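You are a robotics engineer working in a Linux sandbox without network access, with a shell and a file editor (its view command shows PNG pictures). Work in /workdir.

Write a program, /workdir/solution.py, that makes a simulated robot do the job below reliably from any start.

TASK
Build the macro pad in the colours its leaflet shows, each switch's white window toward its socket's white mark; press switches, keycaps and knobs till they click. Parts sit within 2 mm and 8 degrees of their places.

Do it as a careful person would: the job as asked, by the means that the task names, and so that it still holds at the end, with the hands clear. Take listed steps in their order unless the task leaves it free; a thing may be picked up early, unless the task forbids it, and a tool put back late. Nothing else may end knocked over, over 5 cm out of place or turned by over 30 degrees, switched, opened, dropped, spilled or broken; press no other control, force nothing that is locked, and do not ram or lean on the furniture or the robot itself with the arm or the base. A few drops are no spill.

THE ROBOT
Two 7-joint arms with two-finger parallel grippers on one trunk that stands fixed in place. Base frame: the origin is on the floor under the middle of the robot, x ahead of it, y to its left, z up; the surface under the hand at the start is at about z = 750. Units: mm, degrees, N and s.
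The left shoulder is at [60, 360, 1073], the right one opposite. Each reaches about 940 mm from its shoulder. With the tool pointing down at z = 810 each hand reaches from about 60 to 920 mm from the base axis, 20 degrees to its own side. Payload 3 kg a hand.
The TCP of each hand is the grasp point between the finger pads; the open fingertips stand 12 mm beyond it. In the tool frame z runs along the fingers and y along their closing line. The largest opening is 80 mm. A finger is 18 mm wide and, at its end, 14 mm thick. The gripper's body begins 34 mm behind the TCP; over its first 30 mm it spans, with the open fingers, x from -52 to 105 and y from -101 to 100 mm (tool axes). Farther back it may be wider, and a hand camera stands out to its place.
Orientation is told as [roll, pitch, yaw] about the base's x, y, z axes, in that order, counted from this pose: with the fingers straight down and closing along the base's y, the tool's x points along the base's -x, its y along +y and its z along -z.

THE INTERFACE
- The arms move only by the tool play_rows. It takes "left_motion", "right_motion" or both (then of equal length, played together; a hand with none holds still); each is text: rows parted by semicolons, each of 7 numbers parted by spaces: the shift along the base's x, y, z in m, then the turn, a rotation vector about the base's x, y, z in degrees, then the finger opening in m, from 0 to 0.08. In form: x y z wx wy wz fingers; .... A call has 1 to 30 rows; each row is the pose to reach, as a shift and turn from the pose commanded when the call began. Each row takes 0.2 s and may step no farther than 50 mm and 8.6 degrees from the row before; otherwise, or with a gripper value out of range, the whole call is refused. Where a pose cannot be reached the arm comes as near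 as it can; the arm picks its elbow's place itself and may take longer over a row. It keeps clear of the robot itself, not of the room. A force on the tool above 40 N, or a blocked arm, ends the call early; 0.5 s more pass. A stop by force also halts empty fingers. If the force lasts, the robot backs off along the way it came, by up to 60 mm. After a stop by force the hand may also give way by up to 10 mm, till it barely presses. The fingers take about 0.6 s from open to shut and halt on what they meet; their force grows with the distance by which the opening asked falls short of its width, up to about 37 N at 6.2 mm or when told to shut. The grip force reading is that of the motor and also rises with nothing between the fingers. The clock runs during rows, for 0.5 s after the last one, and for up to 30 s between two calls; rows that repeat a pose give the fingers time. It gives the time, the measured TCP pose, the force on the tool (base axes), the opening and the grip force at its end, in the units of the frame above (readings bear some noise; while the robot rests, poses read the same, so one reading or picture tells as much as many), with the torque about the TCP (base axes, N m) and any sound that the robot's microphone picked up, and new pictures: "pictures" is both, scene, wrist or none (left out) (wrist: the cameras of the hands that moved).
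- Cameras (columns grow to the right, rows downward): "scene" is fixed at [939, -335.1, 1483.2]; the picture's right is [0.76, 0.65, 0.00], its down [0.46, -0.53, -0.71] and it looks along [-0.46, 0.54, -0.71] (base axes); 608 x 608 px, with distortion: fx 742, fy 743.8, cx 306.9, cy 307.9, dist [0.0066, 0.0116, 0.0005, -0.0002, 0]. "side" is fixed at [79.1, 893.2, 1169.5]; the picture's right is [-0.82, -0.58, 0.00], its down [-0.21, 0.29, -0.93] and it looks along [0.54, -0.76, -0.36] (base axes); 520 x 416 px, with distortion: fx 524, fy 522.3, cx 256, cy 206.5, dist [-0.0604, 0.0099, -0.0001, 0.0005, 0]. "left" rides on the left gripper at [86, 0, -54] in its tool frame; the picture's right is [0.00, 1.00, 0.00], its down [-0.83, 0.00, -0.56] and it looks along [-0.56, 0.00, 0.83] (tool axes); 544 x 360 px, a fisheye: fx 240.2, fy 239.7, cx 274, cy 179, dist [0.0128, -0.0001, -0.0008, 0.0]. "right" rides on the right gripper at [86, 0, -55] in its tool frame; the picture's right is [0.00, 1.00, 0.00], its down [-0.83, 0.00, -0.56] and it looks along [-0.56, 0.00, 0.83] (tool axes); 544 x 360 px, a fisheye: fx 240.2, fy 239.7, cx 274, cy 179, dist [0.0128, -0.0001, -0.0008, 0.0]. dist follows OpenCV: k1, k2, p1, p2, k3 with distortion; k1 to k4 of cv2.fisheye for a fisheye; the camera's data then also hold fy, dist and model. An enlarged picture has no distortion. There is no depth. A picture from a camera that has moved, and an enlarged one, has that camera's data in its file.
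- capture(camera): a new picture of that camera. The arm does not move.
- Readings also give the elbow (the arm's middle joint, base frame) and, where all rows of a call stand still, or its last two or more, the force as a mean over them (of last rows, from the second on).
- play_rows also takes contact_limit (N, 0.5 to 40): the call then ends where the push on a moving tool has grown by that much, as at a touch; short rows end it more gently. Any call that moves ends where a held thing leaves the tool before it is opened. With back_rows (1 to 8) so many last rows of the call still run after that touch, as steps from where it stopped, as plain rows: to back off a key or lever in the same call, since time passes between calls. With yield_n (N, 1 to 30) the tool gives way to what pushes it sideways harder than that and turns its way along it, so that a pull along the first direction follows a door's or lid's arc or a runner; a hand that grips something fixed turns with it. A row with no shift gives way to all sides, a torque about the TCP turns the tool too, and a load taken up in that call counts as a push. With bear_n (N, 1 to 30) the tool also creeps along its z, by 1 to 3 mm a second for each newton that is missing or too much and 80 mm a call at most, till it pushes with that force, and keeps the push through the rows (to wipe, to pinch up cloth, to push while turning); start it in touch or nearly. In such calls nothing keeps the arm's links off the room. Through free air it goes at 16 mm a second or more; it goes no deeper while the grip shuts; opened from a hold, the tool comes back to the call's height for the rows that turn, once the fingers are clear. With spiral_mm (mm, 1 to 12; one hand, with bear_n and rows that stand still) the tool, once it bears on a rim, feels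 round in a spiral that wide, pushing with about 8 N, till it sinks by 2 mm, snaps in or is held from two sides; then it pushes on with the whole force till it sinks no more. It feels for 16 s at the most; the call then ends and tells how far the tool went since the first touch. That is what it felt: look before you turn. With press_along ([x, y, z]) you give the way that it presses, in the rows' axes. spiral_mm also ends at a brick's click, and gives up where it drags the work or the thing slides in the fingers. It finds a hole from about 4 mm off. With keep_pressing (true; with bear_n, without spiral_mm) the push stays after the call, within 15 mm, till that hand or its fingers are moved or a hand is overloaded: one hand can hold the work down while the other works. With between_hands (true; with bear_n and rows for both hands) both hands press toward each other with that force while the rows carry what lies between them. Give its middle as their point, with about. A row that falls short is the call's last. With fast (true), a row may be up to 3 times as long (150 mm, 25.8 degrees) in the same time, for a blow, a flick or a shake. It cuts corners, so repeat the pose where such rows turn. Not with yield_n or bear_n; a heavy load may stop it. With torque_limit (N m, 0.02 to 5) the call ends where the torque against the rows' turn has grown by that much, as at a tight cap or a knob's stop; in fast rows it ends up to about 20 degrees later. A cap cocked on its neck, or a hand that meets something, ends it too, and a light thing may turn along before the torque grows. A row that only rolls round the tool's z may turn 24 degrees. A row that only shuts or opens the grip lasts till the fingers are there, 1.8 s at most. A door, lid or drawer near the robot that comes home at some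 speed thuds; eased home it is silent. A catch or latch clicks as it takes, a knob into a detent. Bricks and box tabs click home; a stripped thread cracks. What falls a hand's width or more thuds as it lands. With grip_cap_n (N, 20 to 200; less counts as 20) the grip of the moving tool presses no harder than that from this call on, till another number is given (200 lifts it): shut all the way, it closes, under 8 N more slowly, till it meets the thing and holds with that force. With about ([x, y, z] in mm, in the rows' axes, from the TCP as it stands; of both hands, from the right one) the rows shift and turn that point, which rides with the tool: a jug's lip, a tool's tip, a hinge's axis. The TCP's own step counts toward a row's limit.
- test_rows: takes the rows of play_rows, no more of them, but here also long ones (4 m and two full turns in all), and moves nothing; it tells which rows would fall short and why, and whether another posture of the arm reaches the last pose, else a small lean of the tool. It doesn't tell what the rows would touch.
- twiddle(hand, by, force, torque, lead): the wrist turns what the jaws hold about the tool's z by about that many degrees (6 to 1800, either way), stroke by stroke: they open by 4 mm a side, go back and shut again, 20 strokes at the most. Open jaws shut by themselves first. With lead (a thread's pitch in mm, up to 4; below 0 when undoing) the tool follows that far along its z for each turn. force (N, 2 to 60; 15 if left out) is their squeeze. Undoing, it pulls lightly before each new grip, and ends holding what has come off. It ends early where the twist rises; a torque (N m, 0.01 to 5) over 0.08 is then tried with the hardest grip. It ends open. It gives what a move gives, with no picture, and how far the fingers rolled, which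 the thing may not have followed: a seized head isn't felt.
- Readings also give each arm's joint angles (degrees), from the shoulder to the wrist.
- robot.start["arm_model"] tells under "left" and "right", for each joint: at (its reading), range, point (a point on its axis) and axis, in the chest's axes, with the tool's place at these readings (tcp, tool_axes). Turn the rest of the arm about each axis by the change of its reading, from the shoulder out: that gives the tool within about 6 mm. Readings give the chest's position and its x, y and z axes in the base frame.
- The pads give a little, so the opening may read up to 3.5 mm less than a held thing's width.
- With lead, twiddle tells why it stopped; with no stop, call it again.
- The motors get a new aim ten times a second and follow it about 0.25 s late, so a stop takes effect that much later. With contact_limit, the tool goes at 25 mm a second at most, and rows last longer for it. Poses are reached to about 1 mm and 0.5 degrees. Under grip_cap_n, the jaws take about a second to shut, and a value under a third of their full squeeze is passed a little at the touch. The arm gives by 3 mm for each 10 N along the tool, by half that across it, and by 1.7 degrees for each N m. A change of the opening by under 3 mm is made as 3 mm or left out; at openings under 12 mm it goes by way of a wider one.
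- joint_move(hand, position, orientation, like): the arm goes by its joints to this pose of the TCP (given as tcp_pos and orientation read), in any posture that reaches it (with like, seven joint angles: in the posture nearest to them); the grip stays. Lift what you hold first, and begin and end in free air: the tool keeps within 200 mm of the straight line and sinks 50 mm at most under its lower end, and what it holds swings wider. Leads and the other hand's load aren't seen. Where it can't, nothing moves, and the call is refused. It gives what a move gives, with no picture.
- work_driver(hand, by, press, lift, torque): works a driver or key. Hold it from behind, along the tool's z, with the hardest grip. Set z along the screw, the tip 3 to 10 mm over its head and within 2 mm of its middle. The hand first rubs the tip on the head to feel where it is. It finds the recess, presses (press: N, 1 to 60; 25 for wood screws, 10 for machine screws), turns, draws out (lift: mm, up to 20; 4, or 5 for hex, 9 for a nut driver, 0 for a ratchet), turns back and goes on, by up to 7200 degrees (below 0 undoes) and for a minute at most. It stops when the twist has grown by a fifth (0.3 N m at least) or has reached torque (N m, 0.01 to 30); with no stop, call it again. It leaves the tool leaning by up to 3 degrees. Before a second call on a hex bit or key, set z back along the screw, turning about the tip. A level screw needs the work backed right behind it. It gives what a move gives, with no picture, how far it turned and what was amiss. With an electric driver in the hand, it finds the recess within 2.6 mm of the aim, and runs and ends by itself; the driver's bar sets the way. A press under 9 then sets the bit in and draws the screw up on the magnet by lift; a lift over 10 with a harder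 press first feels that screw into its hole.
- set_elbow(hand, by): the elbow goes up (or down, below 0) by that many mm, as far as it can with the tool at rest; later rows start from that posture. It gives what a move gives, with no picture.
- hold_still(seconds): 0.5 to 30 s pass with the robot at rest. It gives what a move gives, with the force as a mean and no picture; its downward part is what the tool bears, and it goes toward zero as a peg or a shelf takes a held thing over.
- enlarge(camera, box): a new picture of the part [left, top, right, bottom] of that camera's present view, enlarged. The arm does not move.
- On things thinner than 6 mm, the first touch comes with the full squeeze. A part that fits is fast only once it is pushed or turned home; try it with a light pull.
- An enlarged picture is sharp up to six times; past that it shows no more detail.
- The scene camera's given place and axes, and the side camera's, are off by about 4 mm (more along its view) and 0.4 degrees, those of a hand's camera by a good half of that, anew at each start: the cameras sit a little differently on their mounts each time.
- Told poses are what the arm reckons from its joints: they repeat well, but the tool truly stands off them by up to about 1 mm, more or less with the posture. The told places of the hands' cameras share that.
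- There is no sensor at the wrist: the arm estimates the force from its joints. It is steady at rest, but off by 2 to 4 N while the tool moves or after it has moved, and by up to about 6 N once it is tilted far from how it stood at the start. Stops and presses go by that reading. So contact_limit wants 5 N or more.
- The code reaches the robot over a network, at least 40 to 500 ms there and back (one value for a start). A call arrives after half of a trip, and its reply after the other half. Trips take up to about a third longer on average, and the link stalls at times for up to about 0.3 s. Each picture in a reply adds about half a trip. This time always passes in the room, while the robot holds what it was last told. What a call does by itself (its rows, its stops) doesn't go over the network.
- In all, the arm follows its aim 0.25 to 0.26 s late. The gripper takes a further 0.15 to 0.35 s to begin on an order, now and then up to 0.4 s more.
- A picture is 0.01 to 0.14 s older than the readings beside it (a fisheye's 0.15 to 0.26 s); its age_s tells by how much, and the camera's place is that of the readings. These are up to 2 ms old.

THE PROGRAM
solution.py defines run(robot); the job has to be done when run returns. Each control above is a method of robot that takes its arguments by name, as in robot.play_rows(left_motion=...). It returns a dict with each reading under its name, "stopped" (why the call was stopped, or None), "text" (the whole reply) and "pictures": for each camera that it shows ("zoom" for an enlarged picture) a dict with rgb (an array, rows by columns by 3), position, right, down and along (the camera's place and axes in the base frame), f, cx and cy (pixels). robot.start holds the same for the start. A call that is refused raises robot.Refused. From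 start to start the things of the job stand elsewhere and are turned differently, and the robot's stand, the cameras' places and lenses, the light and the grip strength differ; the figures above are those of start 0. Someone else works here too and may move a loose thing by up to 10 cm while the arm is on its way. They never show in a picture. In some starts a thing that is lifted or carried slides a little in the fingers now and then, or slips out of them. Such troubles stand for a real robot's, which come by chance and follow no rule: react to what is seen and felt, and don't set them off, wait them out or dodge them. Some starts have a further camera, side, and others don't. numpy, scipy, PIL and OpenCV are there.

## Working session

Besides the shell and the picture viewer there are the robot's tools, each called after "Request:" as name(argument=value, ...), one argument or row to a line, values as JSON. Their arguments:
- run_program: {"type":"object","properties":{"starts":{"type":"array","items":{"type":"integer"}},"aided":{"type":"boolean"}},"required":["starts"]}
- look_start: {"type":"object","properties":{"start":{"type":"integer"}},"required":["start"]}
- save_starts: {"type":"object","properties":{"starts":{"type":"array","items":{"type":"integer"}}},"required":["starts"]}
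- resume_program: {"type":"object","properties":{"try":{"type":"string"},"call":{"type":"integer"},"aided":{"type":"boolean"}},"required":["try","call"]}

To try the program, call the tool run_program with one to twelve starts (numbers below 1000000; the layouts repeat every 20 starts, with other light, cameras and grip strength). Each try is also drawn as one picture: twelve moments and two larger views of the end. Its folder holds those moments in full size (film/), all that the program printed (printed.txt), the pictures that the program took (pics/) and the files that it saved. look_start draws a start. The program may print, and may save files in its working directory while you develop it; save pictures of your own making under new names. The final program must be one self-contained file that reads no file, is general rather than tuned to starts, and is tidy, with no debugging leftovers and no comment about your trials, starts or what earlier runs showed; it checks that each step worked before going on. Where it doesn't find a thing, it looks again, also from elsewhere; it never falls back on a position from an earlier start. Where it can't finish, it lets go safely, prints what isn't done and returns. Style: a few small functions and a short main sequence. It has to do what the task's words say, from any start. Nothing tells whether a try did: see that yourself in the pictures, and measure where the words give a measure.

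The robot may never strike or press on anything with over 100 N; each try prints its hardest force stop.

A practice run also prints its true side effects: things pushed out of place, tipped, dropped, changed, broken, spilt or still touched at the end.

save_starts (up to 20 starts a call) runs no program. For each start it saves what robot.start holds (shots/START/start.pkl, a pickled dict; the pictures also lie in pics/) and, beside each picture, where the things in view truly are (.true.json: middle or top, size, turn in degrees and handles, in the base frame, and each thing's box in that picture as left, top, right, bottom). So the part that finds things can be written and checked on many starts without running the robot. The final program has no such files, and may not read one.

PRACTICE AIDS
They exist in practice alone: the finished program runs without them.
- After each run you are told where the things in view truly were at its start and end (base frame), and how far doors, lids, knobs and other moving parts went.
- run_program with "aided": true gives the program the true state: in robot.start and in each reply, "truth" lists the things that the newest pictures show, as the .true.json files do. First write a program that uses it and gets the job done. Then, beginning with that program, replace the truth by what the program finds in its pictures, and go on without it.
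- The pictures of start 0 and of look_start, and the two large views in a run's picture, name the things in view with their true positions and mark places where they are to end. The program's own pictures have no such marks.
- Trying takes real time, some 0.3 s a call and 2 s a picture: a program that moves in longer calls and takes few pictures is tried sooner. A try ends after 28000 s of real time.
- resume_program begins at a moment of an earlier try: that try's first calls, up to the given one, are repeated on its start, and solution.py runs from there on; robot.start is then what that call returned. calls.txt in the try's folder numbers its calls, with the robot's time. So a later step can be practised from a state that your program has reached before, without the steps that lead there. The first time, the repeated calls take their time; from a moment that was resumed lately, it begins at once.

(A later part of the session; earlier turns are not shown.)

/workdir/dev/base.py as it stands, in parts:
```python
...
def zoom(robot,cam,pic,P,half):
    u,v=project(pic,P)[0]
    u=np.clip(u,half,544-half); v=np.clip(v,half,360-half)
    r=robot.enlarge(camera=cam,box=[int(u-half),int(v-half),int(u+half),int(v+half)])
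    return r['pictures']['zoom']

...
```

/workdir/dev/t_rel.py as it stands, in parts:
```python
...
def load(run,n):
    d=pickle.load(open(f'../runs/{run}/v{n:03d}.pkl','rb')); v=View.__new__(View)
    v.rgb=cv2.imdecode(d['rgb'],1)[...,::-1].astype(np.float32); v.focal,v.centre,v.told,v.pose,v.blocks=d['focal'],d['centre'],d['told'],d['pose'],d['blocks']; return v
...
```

Request:
run_program(
  starts=[232,233,234,235,236,237,238,239,240,241,242,243],
)

```text
start 232: the program ran to its end; ended at 865 s after 528 calls; force stops 1, the hardest at 40 N; side effects: none; picture: runs/039_start232/film.png
truly, at the start (base frame, mm): macro pad case middle [547.0, 160.0, 767.0], turned -42.0 degrees; red key switch middle [624.0, 513.0, 788.0], turned -89.0 degrees; white keycap middle [569.0, -36.0, 779.0], turned -90.0 degrees; red key switch middle [573.0, 462.0, 788.0], turned -89.0 degrees; yellow keycap middle [621.0, -85.0, 779.0], turned -90.0 degrees; red key switch middle [626.0, 413.0, 788.0], turned -89.0 degrees; orange keycap middle [569.0, -134.0, 779.0], turned -90.0 degrees; red key switch middle [575.0, 362.0, 788.0], turned -89.0 degrees; pink keycap middle [621.0, 13.0, 779.0], turned -90.0 degrees; blue key switch middle [572.0, 512.0, 788.0], turned -89.0 degrees; green keycap middle [621.0, -134.0, 779.0], turned -90.0 degrees; blue key switch middle [625.0, 463.0, 788.0], turned -89.0 degrees; teal keycap middle [569.0, 13.0, 779.0], turned -90.0 degrees; blue key switch middle [574.0, 412.0, 788.0], turned -89.0 degrees; purple keycap middle [621.0, -36.0, 779.0], turned -90.0 degrees; blue key switch middle [627.0, 363.0, 788.0], turned -89.0 degrees
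truly, at the end (base frame, mm): macro pad case middle [548.0, 160.0, 767.0], turned -42.0 degrees; red key switch middle [556.0, 177.0, 774.0], turned -42.0 degrees; white keycap middle [516.0, 213.0, 784.0], turned -133.0 degrees; red key switch middle [536.0, 195.0, 774.0], turned -42.0 degrees; yellow keycap middle [536.0, 195.0, 784.0], turned -133.0 degrees; red key switch middle [516.0, 213.0, 774.0], turned -42.0 degrees; orange keycap middle [556.0, 177.0, 784.0], turned -42.0 degrees; red key switch middle [576.0, 159.0, 774.0], turned -42.0 degrees; pink keycap middle [576.0, 159.0, 784.0], turned -131.0 degrees; blue key switch middle [552.0, 132.0, 774.0], turned -42.0 degrees; green keycap middle [492.0, 187.0, 784.0], turned -41.0 degrees; blue key switch middle [492.0, 187.0, 774.0], turned -43.0 degrees; teal keycap middle [512.0, 169.0, 784.0], turned -42.0 degrees; blue key switch middle [512.0, 169.0, 774.0], turned -42.0 degrees; purple keycap middle [532.0, 150.0, 784.0], turned -132.0 degrees; blue key switch middle [532.0, 150.0, 774.0], turned -42.0 degrees
The macro pad is built.

start 233: the program ran to its end; ended at 925 s after 535 calls; force stops 0; side effects: none; picture: runs/039_start233/film.png
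truly, at the start (base frame, mm): macro pad case middle [586.0, 37.0, 767.0], turned -19.0 degrees; red key switch middle [677.0, 380.0, 788.0], turned -91.0 degrees; white keycap middle [619.0, -136.0, 779.0], turned -90.0 degrees; red key switch middle [624.0, 331.0, 788.0], turned -91.0 degrees; yellow keycap middle [671.0, -185.0, 779.0], turned -90.0 degrees; red key switch middle [675.0, 280.0, 788.0], turned -91.0 degrees; orange keycap middle [619.0, -234.0, 779.0], turned -90.0 degrees; red key switch middle [623.0, 231.0, 788.0], turned -91.0 degrees; pink keycap middle [671.0, -87.0, 779.0], turned -90.0 degrees; blue key switch middle [625.0, 381.0, 788.0], turned -91.0 degrees; green keycap middle [671.0, -234.0, 779.0], turned -90.0 degrees; blue key switch middle [676.0, 330.0, 788.0], turned -91.0 degrees; teal keycap middle [619.0, -87.0, 779.0], turned -90.0 degrees; blue key switch middle [624.0, 281.0, 788.0], turned -91.0 degrees; purple keycap middle [671.0, -136.0, 779.0], turned -90.0 degrees; blue key switch middle [675.0, 230.0, 788.0], turned -91.0 degrees
truly, at the end (base frame, mm): macro pad case middle [584.0, 37.0, 767.0], turned -19.0 degrees; red key switch middle [610.0, 48.0, 774.0], turned -19.0 degrees; white keycap middle [533.0, 74.0, 784.0], turned 72.0 degrees; red key switch middle [533.0, 74.0, 774.0], turned -19.0 degrees; yellow keycap middle [558.0, 65.0, 784.0], turned 72.0 degrees; red key switch middle [558.0, 65.0, 774.0], turned -19.0 degrees; orange keycap middle [584.0, 56.0, 784.0], turned -19.0 degrees; red key switch middle [584.0, 56.0, 774.0], turned -19.0 degrees; pink keycap middle [610.0, 48.0, 784.0], turned -18.0 degrees; blue key switch middle [521.0, 39.0, 774.0], turned -19.0 degrees; green keycap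 middle [521.0, 39.0, 784.0], turned -18.0 degrees; blue key switch middle [598.0, 14.0, 774.0], turned -19.0 degrees; teal keycap middle [547.0, 31.0, 784.0], turned -18.0 degrees; blue key switch middle [572.0, 22.0, 774.0], turned -19.0 degrees; purple keycap middle [572.0, 22.0, 784.0], turned 72.0 degrees; blue key switch middle [547.0, 31.0, 774.0], turned -19.0 degrees
The macro pad is built.

start 234: the program ran to its end; ended at 859 s after 515 calls; force stops 0; side effects: none; picture: runs/039_start234/film.png
truly, at the start (base frame, mm): macro pad case middle [551.0, 32.0, 767.0], turned -103.0 degrees; red key switch middle [571.0, 330.0, 788.0], turned -90.0 degrees; white keycap middle [519.0, -186.0, 779.0], turned -90.0 degrees; red key switch middle [519.0, 280.0, 788.0], turned -90.0 degrees; yellow keycap middle [571.0, -235.0, 779.0], turned -90.0 degrees; red key switch middle [571.0, 230.0, 788.0], turned -90.0 degrees; orange keycap middle [519.0, -284.0, 779.0], turned -90.0 degrees; red key switch middle [519.0, 180.0, 788.0], turned -90.0 degrees; pink keycap middle [571.0, -137.0, 779.0], turned -90.0 degrees; blue key switch middle [519.0, 330.0, 788.0], turned -90.0 degrees; green keycap middle [571.0, -284.0, 779.0], turned -90.0 degrees; blue key switch middle [571.0, 280.0, 788.0], turned -90.0 degrees; teal keycap middle [519.0, -137.0, 779.0], turned -90.0 degrees; blue key switch middle [519.0, 230.0, 788.0], turned -90.0 degrees; purple keycap middle [571.0, -186.0, 779.0], turned -90.0 degrees; blue key switch middle [571.0, 180.0, 788.0], turned -90.0 degrees
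truly, at the end (base frame, mm): macro pad case middle [532.0, 34.0, 767.0], turned -101.0 degrees; red key switch middle [555.0, 63.0, 774.0], turned -100.0 degrees; white keycap middle [560.0, 89.0, 784.0], turned -11.0 degrees; red key switch middle [560.0, 89.0, 774.0], turned -101.0 degrees; yellow keycap middle [555.0, 63.0, 784.0], turned -11.0 degrees; red key switch middle [550.0, 36.0, 774.0], turned -100.0 degrees; orange keycap middle [550.0, 36.0, 784.0], turned -101.0 degrees; red key switch middle [546.0, 10.0, 774.0], turned -100.0 degrees; pink keycap middle [546.0, 10.0, 784.0], turned -100.0 degrees; blue key switch middle [520.0, 69.0, 774.0], turned -101.0 degrees; green keycap middle [525.0, 96.0, 784.0], turned -101.0 degrees; blue key switch middle [525.0, 96.0, 774.0], turned -101.0 degrees; teal keycap middle [520.0, 69.0, 784.0], turned -101.0 degrees; blue key switch middle [510.0, 16.0, 774.0], turned -100.0 degrees; purple keycap middle [515.0, 43.0, 784.0], turned -11.0 degrees; blue key switch middle [515.0, 43.0, 774.0], turned -100.0 degrees
The macro pad is built.

start 235: the program ran to its end; ended at 826 s after 520 calls; force stops 0; side effects: none; picture: runs/039_start235/film.png
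truly, at the start (base frame, mm): macro pad case middle [513.0, 130.0, 767.0], turned 140.0 degrees; red key switch middle [571.0, 430.0, 788.0], turned -90.0 degrees; white keycap middle [522.0, -96.0, 779.0], turned -90.0 degrees; red key switch middle [519.0, 380.0, 788.0], turned -90.0 degrees; yellow keycap middle [574.0, -145.0, 779.0], turned -90.0 degrees; red key switch middle [571.0, 330.0, 788.0], turned -90.0 degrees; orange keycap middle [522.0, -194.0, 779.0], turned -90.0 degrees; red key switch middle [519.0, 280.0, 788.0], turned -90.0 degrees; pink keycap middle [574.0, -47.0, 779.0], turned -90.0 degrees; blue key switch middle [519.0, 430.0, 788.0], turned -90.0 degrees; green keycap middle [574.0, -194.0, 779.0], turned -90.0 degrees; blue key switch middle [571.0, 380.0, 788.0], turned -90.0 degrees; teal keycap middle [522.0, -47.0, 779.0], turned -90.0 degrees; blue key switch middle [519.0, 330.0, 788.0], turned -90.0 degrees; purple keycap middle [574.0, -96.0, 779.0], turned -90.0 degrees; blue key switch middle [571.0, 280.0, 788.0], turned -90.0 degrees
truly, at the end (base frame, mm): macro pad case middle [513.0, 130.0, 767.0], turned 139.0 degrees; red key switch middle [526.0, 95.0, 774.0], turned 140.0 degrees; white keycap middle [547.0, 77.0, 784.0], turned -131.0 degrees; red key switch middle [547.0, 77.0, 774.0], turned 139.0 degrees; yellow keycap middle [526.0, 95.0, 784.0], turned 49.0 degrees; red key switch middle [506.0, 112.0, 774.0], turned 140.0 degrees; orange keycap middle [506.0, 112.0, 784.0], turned -41.0 degrees; red key switch middle [485.0, 130.0, 774.0], turned 139.0 degrees; pink keycap middle [485.0, 130.0, 784.0], turned 49.0 degrees; blue key switch middle [550.0, 122.0, 774.0], turned 139.0 degrees; green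 keycap middle [570.0, 105.0, 784.0], turned -41.0 degrees; blue key switch middle [570.0, 105.0, 774.0], turned 139.0 degrees; teal keycap middle [550.0, 122.0, 784.0], turned -41.0 degrees; blue key switch middle [509.0, 157.0, 774.0], turned 139.0 degrees; purple keycap middle [529.0, 140.0, 784.0], turned 49.0 degrees; blue key switch middle [529.0, 140.0, 774.0], turned 139.0 degrees
The macro pad is built.

start 236: the program ran to its end; ended at 1028 s after 636 calls; force stops 0; side effects: none; picture: runs/039_start236/film.png
truly, at the start (base frame, mm): macro pad case middle [466.0, 1.0, 767.0], turned 75.0 degrees; red key switch middle [573.0, 325.0, 788.0], turned -88.0 degrees; white keycap middle [519.0, -186.0, 779.0], turned -90.0 degrees; red key switch middle [522.0, 273.0, 788.0], turned -88.0 degrees; yellow keycap middle [571.0, -235.0, 779.0], turned -90.0 degrees; red key switch middle [576.0, 225.0, 788.0], turned -88.0 degrees; orange keycap middle [519.0, -284.0, 779.0], turned -90.0 degrees; red key switch middle [526.0, 173.0, 788.0], turned -88.0 degrees; pink keycap middle [571.0, -137.0, 779.0], turned -90.0 degrees; blue key switch middle [521.0, 323.0, 788.0], turned -88.0 degrees; green keycap middle [571.0, -284.0, 779.0], turned -90.0 degrees; blue key switch middle [574.0, 275.0, 788.0], turned -88.0 degrees; teal keycap middle [519.0, -137.0, 779.0], turned -90.0 degrees; blue key switch middle [524.0, 223.0, 788.0], turned -88.0 degrees; purple keycap middle [571.0, -186.0, 779.0], turned -90.0 degrees; blue key switch middle [578.0, 175.0, 788.0], turned -88.0 degrees
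truly, at the end (base frame, mm): macro pad case middle [468.0, 2.0, 767.0], turned 76.0 degrees; red key switch middle [442.0, -26.0, 774.0], turned 76.0 degrees; white keycap middle [436.0, -52.0, 784.0], turned -103.0 degrees; red key switch middle [436.0, -52.0, 774.0], turned 76.0 degrees; yellow keycap middle [442.0, -26.0, 784.0], turned -13.0 degrees; red key switch middle [449.0, 0.0, 774.0], turned 76.0 degrees; orange keycap middle [449.0, 0.0, 784.0], turned -104.0 degrees; red key switch middle [456.0, 26.0, 774.0], turned 76.0 degrees; pink keycap middle [456.0, 26.0, 784.0], turned -13.0 degrees; blue key switch middle [491.0, 18.0, 774.0], turned 76.0 degrees; green keycap middle [471.0, -61.0, 784.0], turned -103.0 degrees; blue key switch middle [471.0, -61.0, 774.0], turned 76.0 degrees; teal keycap middle [477.0, -35.0, 784.0], turned -103.0 degrees; blue key switch middle [477.0, -35.0, 774.0], turned 76.0 degrees; purple keycap middle [484.0, -9.0, 784.0], turned -13.0 degrees; blue key switch middle [484.0, -9.0, 774.0], turned 76.0 degrees
The macro pad is built.

start 237: the program ran to its end; ended at 914 s after 527 calls; force stops 0; side effects: none; picture: runs/039_start237/film.png
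truly, at the start (base frame, mm): macro pad case middle [488.0, 122.0, 767.0], turned -38.0 degrees; red key switch middle [571.0, 430.0, 788.0], turned -90.0 degrees; white keycap middle [519.0, -86.0, 779.0], turned -90.0 degrees; red key switch middle [519.0, 380.0, 788.0], turned -90.0 degrees; yellow keycap middle [571.0, -135.0, 779.0], turned -90.0 degrees; red key switch middle [571.0, 330.0, 788.0], turned -90.0 degrees; orange keycap middle [519.0, -184.0, 779.0], turned -90.0 degrees; red key switch middle [519.0, 280.0, 788.0], turned -90.0 degrees; pink keycap middle [571.0, -37.0, 779.0], turned -90.0 degrees; blue key switch middle [519.0, 430.0, 788.0], turned -90.0 degrees; green keycap middle [571.0, -184.0, 779.0], turned -90.0 degrees; blue key switch middle [571.0, 380.0, 788.0], turned -90.0 degrees; teal keycap middle [519.0, -37.0, 779.0], turned -90.0 degrees; blue key switch middle [519.0, 330.0, 788.0], turned -90.0 degrees; purple keycap middle [571.0, -86.0, 779.0], turned -90.0 degrees; blue key switch middle [571.0, 280.0, 788.0], turned -90.0 degrees
truly, at the end (base frame, mm): macro pad case middle [488.0, 121.0, 767.0], turned -38.0 degrees; red key switch middle [516.0, 122.0, 774.0], turned -38.0 degrees; white keycap middle [453.0, 173.0, 784.0], turned -129.0 degrees; red key switch middle [453.0, 173.0, 774.0], turned -38.0 degrees; yellow keycap middle [474.0, 156.0, 784.0], turned 52.0 degrees; red key switch middle [474.0, 156.0, 774.0], turned -38.0 degrees; orange keycap middle [495.0, 139.0, 784.0], turned -39.0 degrees; red key switch middle [495.0, 139.0, 774.0], turned -38.0 degrees; pink keycap middle [516.0, 122.0, 784.0], turned -128.0 degrees; blue key switch middle [451.0, 128.0, 774.0], turned -38.0 degrees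; green keycap middle [430.0, 145.0, 784.0], turned -39.0 degrees; blue key switch middle [430.0, 145.0, 774.0], turned -38.0 degrees; teal keycap middle [451.0, 128.0, 784.0], turned -38.0 degrees; blue key switch middle [494.0, 94.0, 774.0], turned -38.0 degrees; purple keycap middle [473.0, 111.0, 784.0], turned 51.0 degrees; blue key switch middle [473.0, 111.0, 774.0], turned -38.0 degrees
The macro pad is built.

start 238: the program ran to its end; ended at 957 s after 535 calls; force stops 1, the hardest at 40 N; side effects: none; picture: runs/039_start238/film.png
truly, at the start (base frame, mm): macro pad case middle [509.0, 0.0, 767.0], turned -147.0 degrees; red key switch middle [573.0, 341.0, 788.0], turned -89.0 degrees; white keycap middle [519.0, -186.0, 779.0], turned -90.0 degrees; red key switch middle [522.0, 291.0, 788.0], turned -89.0 degrees; yellow keycap middle [571.0, -235.0, 779.0], turned -90.0 degrees; red key switch middle [574.0, 241.0, 788.0], turned -89.0 degrees; orange keycap middle [519.0, -284.0, 779.0], turned -90.0 degrees; red key switch middle [523.0, 191.0, 788.0], turned -89.0 degrees; pink keycap middle [571.0, -137.0, 779.0], turned -90.0 degrees; blue key switch middle [521.0, 341.0, 788.0], turned -89.0 degrees; green keycap middle [571.0, -284.0, 779.0], turned -90.0 degrees; blue key switch middle [574.0, 291.0, 788.0], turned -89.0 degrees; teal keycap middle [519.0, -137.0, 779.0], turned -90.0 degrees; blue key switch middle [522.0, 241.0, 788.0], turned -89.0 degrees; purple keycap middle [571.0, -186.0, 779.0], turned -90.0 degrees; blue key switch middle [575.0, 191.0, 788.0], turned -89.0 degrees
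truly, at the end (base frame, mm): macro pad case middle [509.0, 0.0, 767.0], turned -147.0 degrees; red key switch middle [501.0, -26.0, 774.0], turned -147.0 degrees; white keycap middle [569.0, 18.0, 784.0], turned -147.0 degrees; red key switch middle [569.0, 18.0, 774.0], turned -147.0 degrees; yellow keycap middle [546.0, 3.0, 784.0], turned -57.0 degrees; red key switch middle [546.0, 3.0, 774.0], turned -147.0 degrees; orange keycap middle [524.0, -12.0, 784.0], turned -147.0 degrees; red key switch middle [524.0, -12.0, 774.0], turned -147.0 degrees; pink keycap middle [501.0, -26.0, 784.0], turned -147.0 degrees; blue key switch middle [549.0, 48.0, 774.0], turned -147.0 degrees; green keycap middle [549.0, 48.0, 784.0], turned -147.0 degrees; blue key switch middle [527.0, 33.0, 774.0], turned -147.0 degrees; teal keycap middle [527.0, 33.0, 784.0], turned -147.0 degrees; blue key switch middle [504.0, 19.0, 774.0], turned -147.0 degrees; purple keycap middle [504.0, 19.0, 784.0], turned -57.0 degrees; blue key switch middle [481.0, 4.0, 774.0], turned -147.0 degrees
The macro pad is built.

start 239: the program ran to its end; ended at 1087 s after 558 calls; force stops 0; side effects: none; picture: runs/039_start239/film.png
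truly, at the start (base frame, mm): macro pad case middle [478.0, 166.0, 767.0], turned 125.0 degrees; red key switch middle [574.0, 489.0, 788.0], turned -89.0 degrees; white keycap middle [519.0, -36.0, 779.0], turned -90.0 degrees; red key switch middle [523.0, 439.0, 788.0], turned -89.0 degrees; yellow keycap middle [571.0, -85.0, 779.0], turned -90.0 degrees; red key switch middle [575.0, 389.0, 788.0], turned -89.0 degrees; orange keycap middle [519.0, -134.0, 779.0], turned -90.0 degrees; red key switch middle [524.0, 339.0, 788.0], turned -89.0 degrees; pink keycap middle [571.0, 13.0, 779.0], turned -90.0 degrees; blue key switch middle [522.0, 489.0, 788.0], turned -89.0 degrees; green keycap middle [571.0, -134.0, 779.0], turned -90.0 degrees; blue key switch middle [575.0, 439.0, 788.0], turned -89.0 degrees; teal keycap middle [519.0, 13.0, 779.0], turned -90.0 degrees; blue key switch middle [523.0, 389.0, 788.0], turned -89.0 degrees; purple keycap middle [571.0, -36.0, 779.0], turned -90.0 degrees; blue key switch middle [576.0, 339.0, 788.0], turned -89.0 degrees
truly, at the end (base frame, mm): macro pad case middle [477.0, 167.0, 767.0], turned 125.0 degrees; red key switch middle [451.0, 174.0, 774.0], turned 125.0 degrees; white keycap middle [497.0, 107.0, 784.0], turned -145.0 degrees; red key switch middle [497.0, 107.0, 774.0], turned 125.0 degrees; yellow keycap middle [481.0, 129.0, 784.0], turned -55.0 degrees; red key switch middle [481.0, 129.0, 774.0], turned 126.0 degrees; orange keycap middle [466.0, 151.0, 784.0], turned 34.0 degrees; red key switch middle [466.0, 151.0, 774.0], turned 125.0 degrees; pink keycap middle [451.0, 174.0, 784.0], turned -56.0 degrees; blue key switch middle [526.0, 128.0, 774.0], turned 124.0 degrees; green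 keycap middle [526.0, 128.0, 784.0], turned -55.0 degrees; blue key switch middle [511.0, 150.0, 774.0], turned 125.0 degrees; teal keycap middle [511.0, 150.0, 784.0], turned -55.0 degrees; blue key switch middle [496.0, 172.0, 774.0], turned 125.0 degrees; purple keycap middle [496.0, 172.0, 784.0], turned -146.0 degrees; blue key switch middle [480.0, 194.0, 774.0], turned 124.0 degrees
The macro pad is built.

start 240: the program ran to its end; ended at 821 s after 563 calls; force stops 0; side effects: none; picture: runs/039_start240/film.png
truly, at the start (base frame, mm): macro pad case middle [561.0, 205.0, 767.0], turned -81.0 degrees; red key switch middle [621.0, 530.0, 788.0], turned -90.0 degrees; white keycap middle [569.0, 14.0, 779.0], turned -90.0 degrees; red key switch middle [569.0, 480.0, 788.0], turned -90.0 degrees; yellow keycap middle [621.0, -35.0, 779.0], turned -90.0 degrees; red key switch middle [621.0, 430.0, 788.0], turned -90.0 degrees; orange keycap middle [569.0, -84.0, 779.0], turned -90.0 degrees; red key switch middle [569.0, 380.0, 788.0], turned -90.0 degrees; pink keycap middle [621.0, 63.0, 779.0], turned -90.0 degrees; blue key switch middle [569.0, 530.0, 788.0], turned -90.0 degrees; green keycap middle [621.0, -84.0, 779.0], turned -90.0 degrees; blue key switch middle [621.0, 480.0, 788.0], turned -90.0 degrees; teal keycap middle [569.0, 63.0, 779.0], turned -90.0 degrees; blue key switch middle [569.0, 430.0, 788.0], turned -90.0 degrees; purple keycap middle [621.0, 14.0, 779.0], turned -90.0 degrees; blue key switch middle [621.0, 380.0, 788.0], turned -90.0 degrees
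truly, at the end (base frame, mm): macro pad case middle [561.0, 203.0, 767.0], turned -82.0 degrees; red key switch middle [578.0, 212.0, 774.0], turned -82.0 degrees; white keycap middle [570.0, 265.0, 784.0], turned -171.0 degrees; red key switch middle [574.0, 239.0, 774.0], turned -82.0 degrees; yellow keycap middle [574.0, 239.0, 784.0], turned -172.0 degrees; red key switch middle [570.0, 265.0, 774.0], turned -82.0 degrees; orange keycap middle [578.0, 212.0, 784.0], turned -82.0 degrees; red key switch middle [582.0, 185.0, 774.0], turned -82.0 degrees; pink keycap middle [582.0, 185.0, 784.0], turned -82.0 degrees; blue key switch middle [546.0, 180.0, 774.0], turned -82.0 degrees; green keycap middle [534.0, 260.0, 784.0], turned -82.0 degrees; blue key switch middle [542.0, 207.0, 774.0], turned -81.0 degrees; teal keycap middle [538.0, 233.0, 784.0], turned -82.0 degrees; blue key switch middle [538.0, 233.0, 774.0], turned -82.0 degrees; purple keycap middle [542.0, 207.0, 784.0], turned -172.0 degrees; blue key switch middle [534.0, 260.0, 774.0], turned -82.0 degrees
The macro pad is built.

start 241: the program ran to its end; ended at 966 s after 527 calls; force stops 0; side effects: none; picture: runs/039_start241/film.png
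truly, at the start (base frame, mm): macro pad case middle [513.0, 109.0, 767.0], turned 111.0 degrees; red key switch middle [571.0, 430.0, 788.0], turned -90.0 degrees; white keycap middle [519.0, -86.0, 779.0], turned -90.0 degrees; red key switch middle [519.0, 380.0, 788.0], turned -90.0 degrees; yellow keycap middle [571.0, -135.0, 779.0], turned -90.0 degrees; red key switch middle [571.0, 330.0, 788.0], turned -90.0 degrees; orange keycap middle [519.0, -184.0, 779.0], turned -90.0 degrees; red key switch middle [519.0, 280.0, 788.0], turned -90.0 degrees; pink keycap middle [571.0, -37.0, 779.0], turned -90.0 degrees; blue key switch middle [519.0, 430.0, 788.0], turned -90.0 degrees; green keycap middle [571.0, -184.0, 779.0], turned -90.0 degrees; blue key switch middle [571.0, 380.0, 788.0], turned -90.0 degrees; teal keycap middle [519.0, -37.0, 779.0], turned -90.0 degrees; blue key switch middle [519.0, 330.0, 788.0], turned -90.0 degrees; purple keycap middle [571.0, -86.0, 779.0], turned -90.0 degrees; blue key switch middle [571.0, 280.0, 788.0], turned -90.0 degrees
truly, at the end (base frame, mm): macro pad case middle [513.0, 109.0, 767.0], turned 111.0 degrees; red key switch middle [489.0, 122.0, 774.0], turned 111.0 degrees; white keycap middle [518.0, 47.0, 784.0], turned 21.0 degrees; red key switch middle [518.0, 47.0, 774.0], turned 111.0 degrees; yellow keycap middle [508.0, 72.0, 784.0], turned 21.0 degrees; red key switch middle [508.0, 72.0, 774.0], turned 111.0 degrees; orange keycap middle [498.0, 97.0, 784.0], turned 22.0 degrees; red key switch middle [498.0, 97.0, 774.0], turned 112.0 degrees; pink keycap middle [489.0, 122.0, 784.0], turned 22.0 degrees; blue key switch middle [552.0, 60.0, 774.0], turned 111.0 degrees; green keycap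 middle [552.0, 60.0, 784.0], turned -69.0 degrees; blue key switch middle [542.0, 85.0, 774.0], turned 111.0 degrees; teal keycap middle [542.0, 85.0, 784.0], turned -68.0 degrees; blue key switch middle [532.0, 110.0, 774.0], turned 111.0 degrees; purple keycap middle [532.0, 110.0, 784.0], turned 21.0 degrees; blue key switch middle [522.0, 135.0, 774.0], turned 111.0 degrees
The macro pad is built.

start 242: the program ran to its end; ended at 937 s after 538 calls; force stops 0; side effects: none; picture: runs/039_start242/film.png
truly, at the start (base frame, mm): macro pad case middle [612.0, 36.0, 767.0], turned -1.0 degrees; red key switch middle [671.0, 380.0, 788.0], turned -90.0 degrees; white keycap middle [623.0, -132.0, 779.0], turned -90.0 degrees; red key switch middle [619.0, 330.0, 788.0], turned -90.0 degrees; yellow keycap middle [675.0, -181.0, 779.0], turned -90.0 degrees; red key switch middle [671.0, 280.0, 788.0], turned -90.0 degrees; orange keycap middle [623.0, -230.0, 779.0], turned -90.0 degrees; red key switch middle [619.0, 230.0, 788.0], turned -90.0 degrees; pink keycap middle [675.0, -83.0, 779.0], turned -90.0 degrees; blue key switch middle [619.0, 380.0, 788.0], turned -90.0 degrees; green keycap middle [675.0, -230.0, 779.0], turned -90.0 degrees; blue key switch middle [671.0, 330.0, 788.0], turned -90.0 degrees; teal keycap middle [623.0, -83.0, 779.0], turned -90.0 degrees; blue key switch middle [619.0, 280.0, 788.0], turned -90.0 degrees; purple keycap middle [675.0, -132.0, 779.0], turned -90.0 degrees; blue key switch middle [671.0, 230.0, 788.0], turned -90.0 degrees
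truly, at the end (base frame, mm): macro pad case middle [612.0, 36.0, 767.0], turned -1.0 degrees; red key switch middle [579.0, 54.0, 774.0], turned -1.0 degrees; white keycap middle [552.0, 54.0, 784.0], turned -90.0 degrees; red key switch middle [552.0, 54.0, 774.0], turned -1.0 degrees; yellow keycap middle [579.0, 54.0, 784.0], turned -91.0 degrees; red key switch middle [606.0, 54.0, 774.0], turned -1.0 degrees; orange keycap middle [606.0, 54.0, 784.0], turned 179.0 degrees; red key switch middle [633.0, 53.0, 774.0], turned -1.0 degrees; pink keycap middle [633.0, 53.0, 784.0], turned -90.0 degrees; blue key switch middle [579.0, 18.0, 774.0], turned -1.0 degrees; green keycap middle [552.0, 18.0, 784.0], turned 180.0 degrees; blue key switch middle [552.0, 18.0, 774.0], turned 0.0 degrees; teal keycap middle [579.0, 18.0, 784.0], turned 179.0 degrees; blue key switch middle [633.0, 17.0, 774.0], turned -1.0 degrees; purple keycap middle [606.0, 18.0, 784.0], turned -91.0 degrees; blue key switch middle [606.0, 18.0, 774.0], turned -1.0 degrees
The macro pad is built.

start 243: the program ran to its end; ended at 1087 s after 610 calls; force stops 1, the hardest at 40 N; side effects: none; picture: runs/039_start243/film.png
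truly, at the start (base frame, mm): macro pad case middle [580.0, 100.0, 767.0], turned 79.0 degrees; red key switch middle [621.0, 430.0, 788.0], turned -90.0 degrees; white keycap middle [575.0, -104.0, 779.0], turned -89.0 degrees; red key switch middle [569.0, 380.0, 788.0], turned -90.0 degrees; yellow keycap middle [627.0, -153.0, 779.0], turned -89.0 degrees; red key switch middle [621.0, 330.0, 788.0], turned -90.0 degrees; orange keycap middle [576.0, -202.0, 779.0], turned -89.0 degrees; red key switch middle [569.0, 280.0, 788.0], turned -90.0 degrees; pink keycap middle [626.0, -55.0, 779.0], turned -89.0 degrees; blue key switch middle [569.0, 430.0, 788.0], turned -90.0 degrees; green keycap middle [628.0, -202.0, 779.0], turned -89.0 degrees; blue key switch middle [621.0, 380.0, 788.0], turned -90.0 degrees; teal keycap middle [574.0, -55.0, 779.0], turned -89.0 degrees; blue key switch middle [569.0, 330.0, 788.0], turned -90.0 degrees; purple keycap middle [627.0, -104.0, 779.0], turned -89.0 degrees; blue key switch middle [621.0, 280.0, 788.0], turned -90.0 degrees
truly, at the end (base frame, mm): macro pad case middle [581.0, 101.0, 767.0], turned 79.0 degrees; red key switch middle [552.0, 46.0, 774.0], turned 79.0 degrees; white keycap middle [552.0, 46.0, 784.0], turned -11.0 degrees; red key switch middle [557.0, 72.0, 774.0], turned 79.0 degrees; yellow keycap middle [557.0, 72.0, 784.0], turned -101.0 degrees; red key switch middle [562.0, 99.0, 774.0], turned 79.0 degrees; orange keycap middle [562.0, 99.0, 784.0], turned -101.0 degrees; red key switch middle [567.0, 125.0, 774.0], turned 79.0 degrees; pink keycap middle [567.0, 125.0, 784.0], turned -102.0 degrees; blue key switch middle [592.0, 65.0, 774.0], turned 79.0 degrees; green keycap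 middle [587.0, 39.0, 784.0], turned -101.0 degrees; blue key switch middle [587.0, 39.0, 774.0], turned 79.0 degrees; teal keycap middle [592.0, 65.0, 784.0], turned -101.0 degrees; blue key switch middle [603.0, 118.0, 774.0], turned 79.0 degrees; purple keycap middle [598.0, 92.0, 784.0], turned -12.0 degrees; blue key switch middle [598.0, 92.0, 774.0], turned 79.0 degrees
The macro pad is built.
```

```bash
cd /workdir/runs && ls 039_start236 039_start236/film | head -30; ls 039_start236/pics | tail -4; ls 039_start236/pics | wc -l; sed -n '60,66p' 039_start236/calls.txt | cut -c1-260; grep -c -i "click\|snap" 039_start*/calls.txt
```

```text
039_start236:
calls.txt
film
film.png
pics
printed.txt
solution.py

039_start236/film:
00_0s.png
01_37s.png
02_78s.png
03_115s.png
04_168s.png
05_239s.png
06_366s.png
07_508s.png
08_661s.png
09_775s.png
10_906s.png
11_1028s.png
668_zoom.json
668_zoom.png
670_zoom.json
670_zoom.png
280
60 103.9 s play_rows
61 104.8 s play_rows
62 108.6 s play_rows
63 108.8 s enlarge
64 112.1 s play_rows
65 112.3 s enlarge
66 115.0 s play_rows
039_start232/calls.txt:0
039_start233/calls.txt:0
039_start234/calls.txt:0
039_start235/calls.txt:0
039_start236/calls.txt:0
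039_start237/calls.txt:0
039_start238/calls.txt:0
039_start239/calls.txt:0
039_start240/calls.txt:0
039_start241/calls.txt:0
039_start242/calls.txt:0
039_start243/calls.txt:0
```

View /workdir/runs/039_start236/film.png

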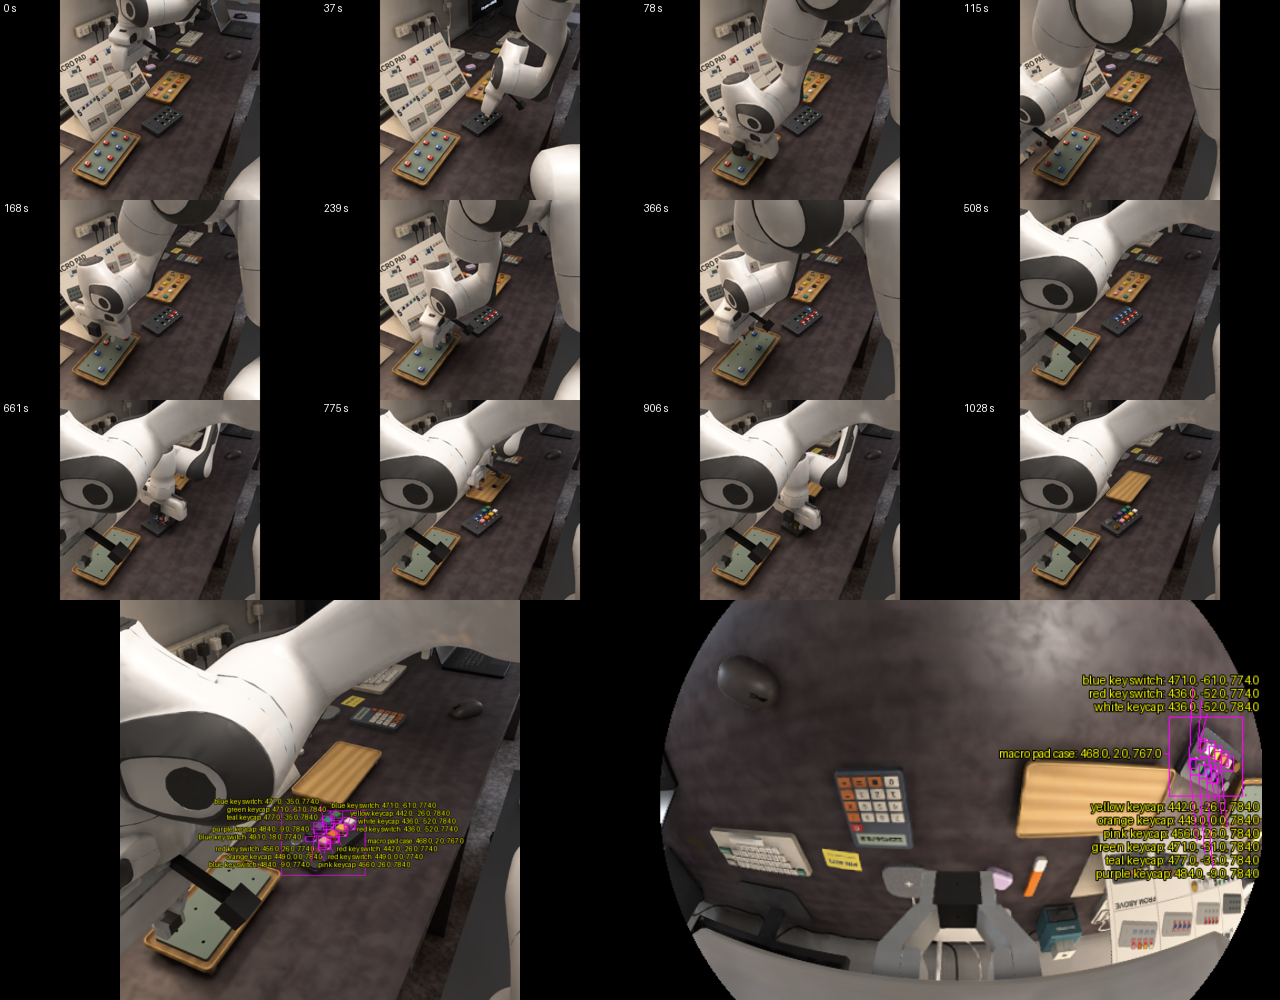

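```bash
cd /workdir/dev && cat ../runs/039_start236/pics/670_zoom.json | cut -c1-600; echo; ls ../runs/039_start236/pics | head -12 | tr '\n' ' '; python - <<'E'
import cv2,glob,numpy as np
for s in range(232,244):
    f=sorted(glob.glob(f'/workdir/runs/039_start{s}/film/*.png'))[-1]; print(s,cv2.imread(f).shape,[x.split('/')[-1] for x in sorted(glob.glob(f'/workdir/runs/039_start{s}/pics/000*.json'))], len(glob.glob(f'/workdir/runs/039_start{s}/pics/*zoom.png')))
E
```

```text
{"position": [485.1, -31.9, 861.4], "right": [-0.9735, 0.2287, 0.0003], "down": [0.1891, 0.8039, 0.5639], "along": [0.1287, 0.549, -0.8259], "f": 1411.3, "cx": 288.1, "cy": -195.0, "age_s": 0.219}

000_left.json 000_left.png 000_right.json 000_right.png 000_scene.json 000_scene.png 000_side.json 000_side.png 003_zoom.json 003_zoom.png 006_zoom.json 006_zoom.png 232 (400, 640, 3) ['000_left.json', '000_right.json', '000_scene.json', '000_side.json'] 122
233 (400, 640, 3) ['000_left.json', '000_right.json', '000_scene.json', '000_side.json'] 122
234 (400, 640, 3) ['000_left.json', '000_right.json', '000_scene.json', '000_side.json'] 124
235 (400, 640, 3) ['000_left.json', '000_right.json', '000_scene.json', '000_side.json'] 122
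236 (400, 640, 3) ['000_left.json', '000_right.json', '000_scene.json', '000_side.json'] 136
237 (400, 640, 3) ['000_left.json', '000_right.json', '000_scene.json', '000_side.json'] 122
238 (400, 640, 3) ['000_left.json', '000_right.json', '000_scene.json', '000_side.json'] 122
239 (400, 640, 3) ['000_left.json', '000_right.json', '000_scene.json', '000_side.json'] 132
240 (400, 640, 3) ['000_left.json', '000_right.json', '000_scene.json', '000_side.json'] 126
241 (400, 640, 3) ['000_left.json', '000_right.json', '000_scene.json', '000_side.json'] 122
242 (400, 640, 3) ['000_left.json', '000_right.json', '000_scene.json', '000_side.json'] 130
243 (400, 640, 3) ['000_left.json', '000_right.json', '000_scene.json', '000_side.json'] 144
```

```bash
cd /workdir/dev && cat > endv.py <<'E'
import cv2,glob,json,sys,numpy as np
tiles=[]
for d in sorted(glob.glob(f'/workdir/runs/{sys.argv[1]}_start*')):
    fs=sorted(glob.glob(d+'/pics/*zoom.png'),key=lambda f:int(f.split('/')[-1].split('_')[0]))
    im=cv2.imread(fs[-2]); k=min(400/im.shape[1],300/im.shape[0]); im=cv2.resize(im,None,fx=k,fy=k,interpolation=cv2.INTER_AREA)
    t=np.zeros((300,400,3),np.uint8); t[:im.shape[0],:im.shape[1]]=im; t=np.uint8(255*(t/255)**.75); cv2.putText(t,d[-3:],(5,18),0,.6,(0,255,255)); tiles.append(t)
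    # one letter a picture, by the camera's height and lean
    out=''
    for f in fs:
        j=json.load(open(f[:-3]+'json')); z=j['position'][2]
        out+='S' if z>1050 else 'L' if 891<z<896 and 0 else '.' 
    print(d[-3:],out)
cv2.imwrite('m.png',np.vstack([np.hstack(tiles[i:i+4]) for i in range(0,12,4)]))
T=[]
for d in sorted(glob.glob(f'/workdir/runs/{sys.argv[1]}_start*')):
    im=cv2.imread(sorted(glob.glob(d+'/film/*.png'))[-1])[100:330,200:440]; im=np.uint8(255*(im/255)**.75); im=cv2.resize(im,None,fx=1.7,fy=1.7,interpolation=cv2.INTER_CUBIC); cv2.putText(im,d[-3:],(5,18),0,.6,(0,255,255)); T.append(im)
cv2.imwrite('m2.png',np.vstack([np.hstack(T[i:i+4]) for i in range(0,12,4)]))
E
python endv.py 039
```

```text
232 S.........SSSSSS....SS....SS....SS....SS....SS....SS....SS....SS....SS....SS....SS....SS....SS....SS....SS....SS....SS....
233 S.........SSSSSS....SS....SS....SS....SS....SS....SS....SS....SS....SS....SS....SS....SS....SS....SS....SS....SS....SS....
234 S.........SSSSSSS....SS....SS....SS....SS....SS....SS....SS....SS....SS....SS....SS....SS....SS....SS....SS.....SS....SS....
235 S.........SSSSSS....SS....SS....SS....SS....SS....SS....SS....SS....SS....SS....SS....SS....SS....SS....SS....SS....SS....
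236 S.........SSSSSS....SS....SS....SS....SSSS......SS....SS....SS....SS....SS....SS....SS....SS....SS....SS....SS....SS....SS........SS....
237 S.........SSSSSS....SS....SS....SS....SS....SS....SS....SS....SS....SS....SS....SS....SS....SS....SS....SS....SS....SS....
238 S.........SSSSSS....SS....SS....SS....SS....SS....SS....SS....SS....SS....SS....SS....SS....SS....SS....SS....SS....SS....
239 S.........SSSSSS....SS....SS....SS....SS....SS....SS....SS....SS....SS....SS.....SSS....SS.S....SS....SS....SS....SS....SS....SS....
240 S.....SSSSSS....SS....SS....SS....SS....SS....SS....SSSS....SS....SS....SS....SS....SS....SS....SS....SS....SS....SS....SS....
241 S.........SSSSSS....SS....SS....SS....SS....SS....SS....SS....SS....SS....SS....SS....SS....SS....SS....SS....SS....SS....
242 S.........SSSSSS....SS....SS....SS....SS....SS....SS....SS....SS....SS....SS....SS.....SSS....SS....SS....SS....SS....SS....SS....
243 S.........SSSSSS....SS....SS....SS....SS....SS....SS..SSS...SSSSS...SSSS......SS....SS....SS....SS....SS....SS....SS....SS....SS....SS....SS....
```

View /workdir/dev/m.png

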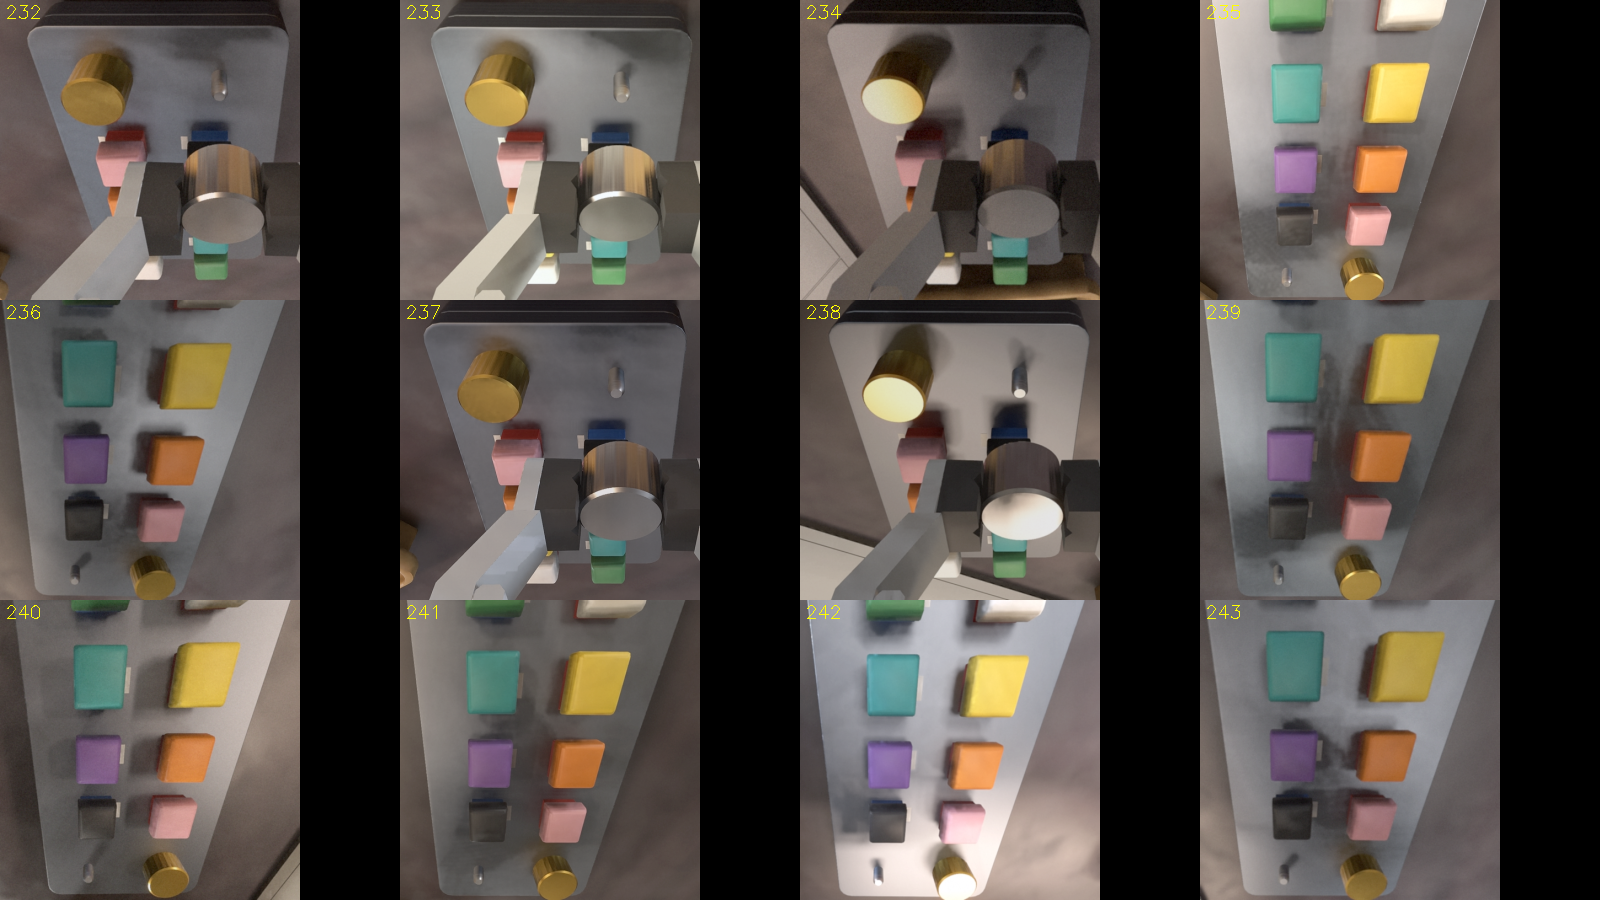

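View /workdir/dev/m2.png

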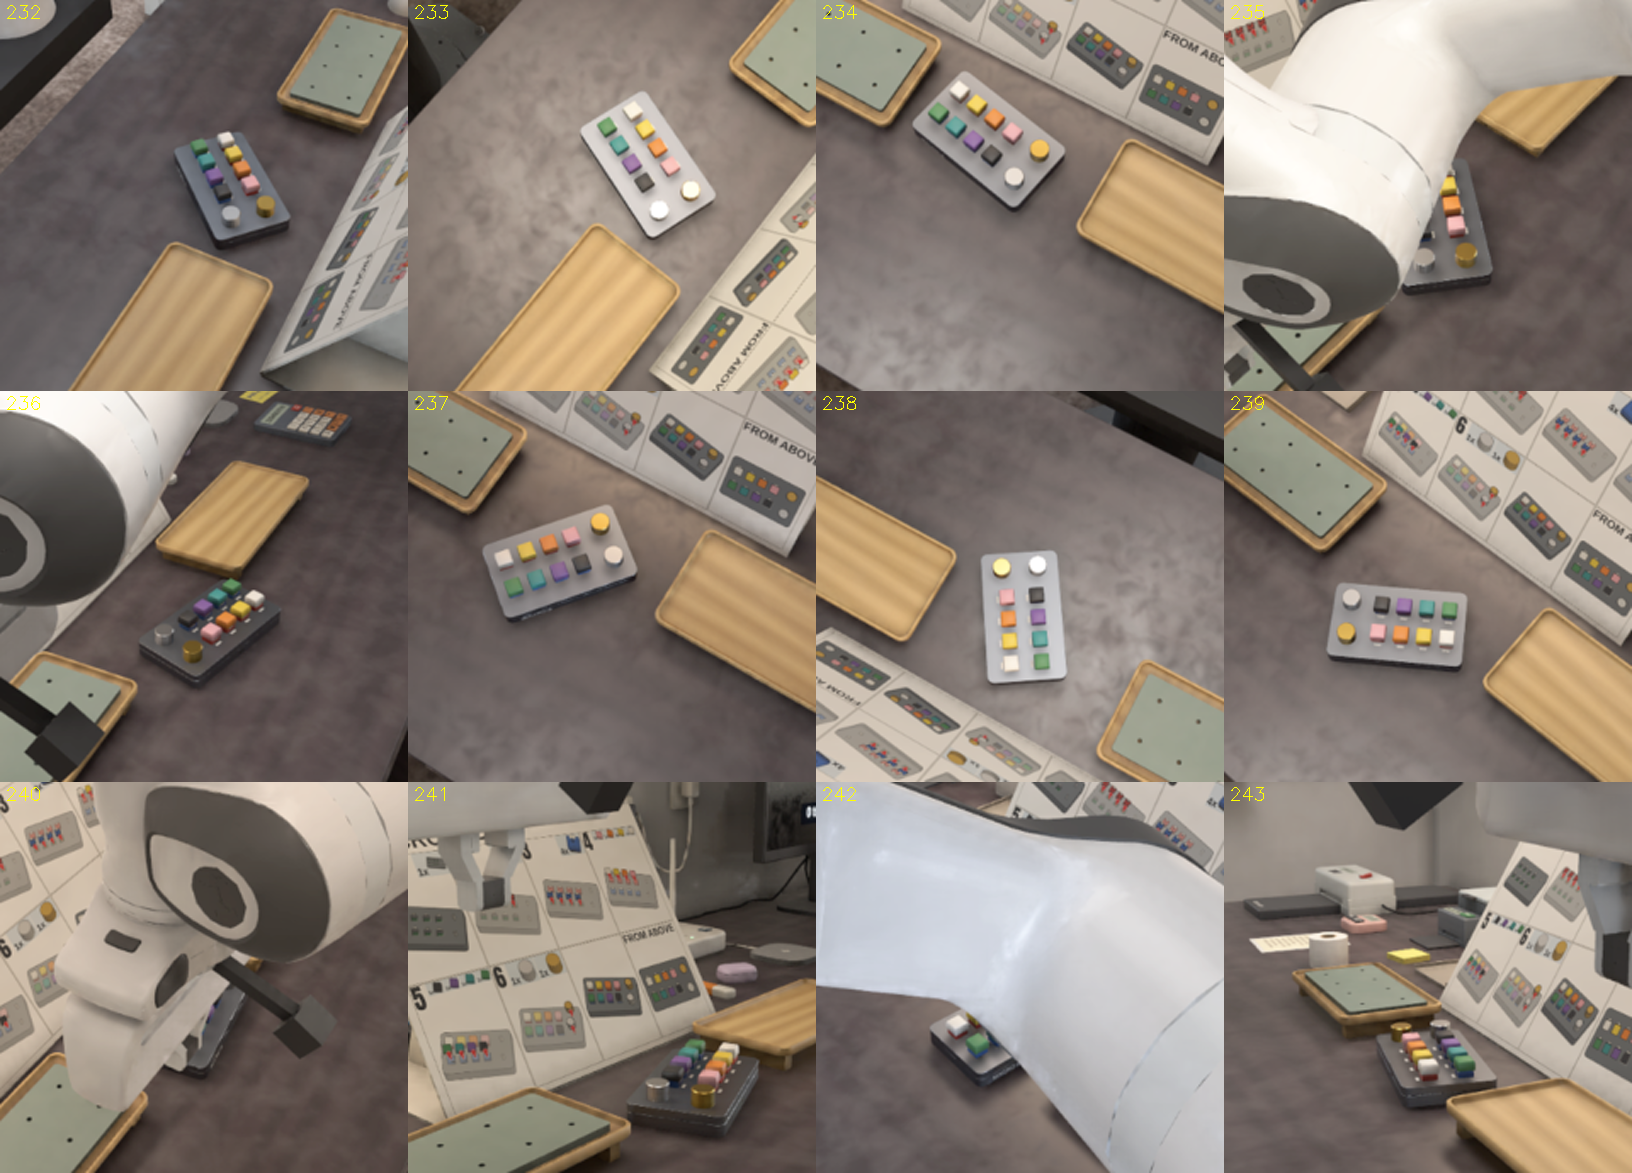

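```bash
cd /workdir/dev && cat > odd.py <<'E'
import cv2,glob,json,sys,numpy as np
def tiles(s,a,b):
    d=f'/workdir/runs/039_start{s}'; fs=sorted(glob.glob(d+'/pics/*zoom.png'),key=lambda f:int(f.split('/')[-1].split('_')[0])); out=[]
    for i in range(a,b):
        im=cv2.imread(fs[i]); k=200/max(im.shape[:2]); im=cv2.resize(im,None,fx=k,fy=k,interpolation=cv2.INTER_AREA)
        t=np.zeros((200,200,3),np.uint8); t[:im.shape[0],:im.shape[1]]=im[:200,:200]; t=np.uint8(255*(t/255)**.75); cv2.putText(t,f"{s}:{fs[i].split('/')[-1][:3]}",(3,14),0,.45,(0,255,255)); out.append(t)
    return np.hstack(out)
cv2.imwrite('m.png',np.vstack([tiles(236,40,48),tiles(236,122,130),tiles(239,76,84),tiles(239,88,96),tiles(242,82,90),tiles(243,52,60),tiles(243,70,78)]))
E
python odd.py; python - <<'E'
import cv2,numpy as np
cv2.imwrite('/workdir/dev/m2.png',np.vstack([cv2.imread(f'/workdir/runs/039_start{s}/film.png')[600:] for s in (240,242)]))
E
```

```text
(no output)
```

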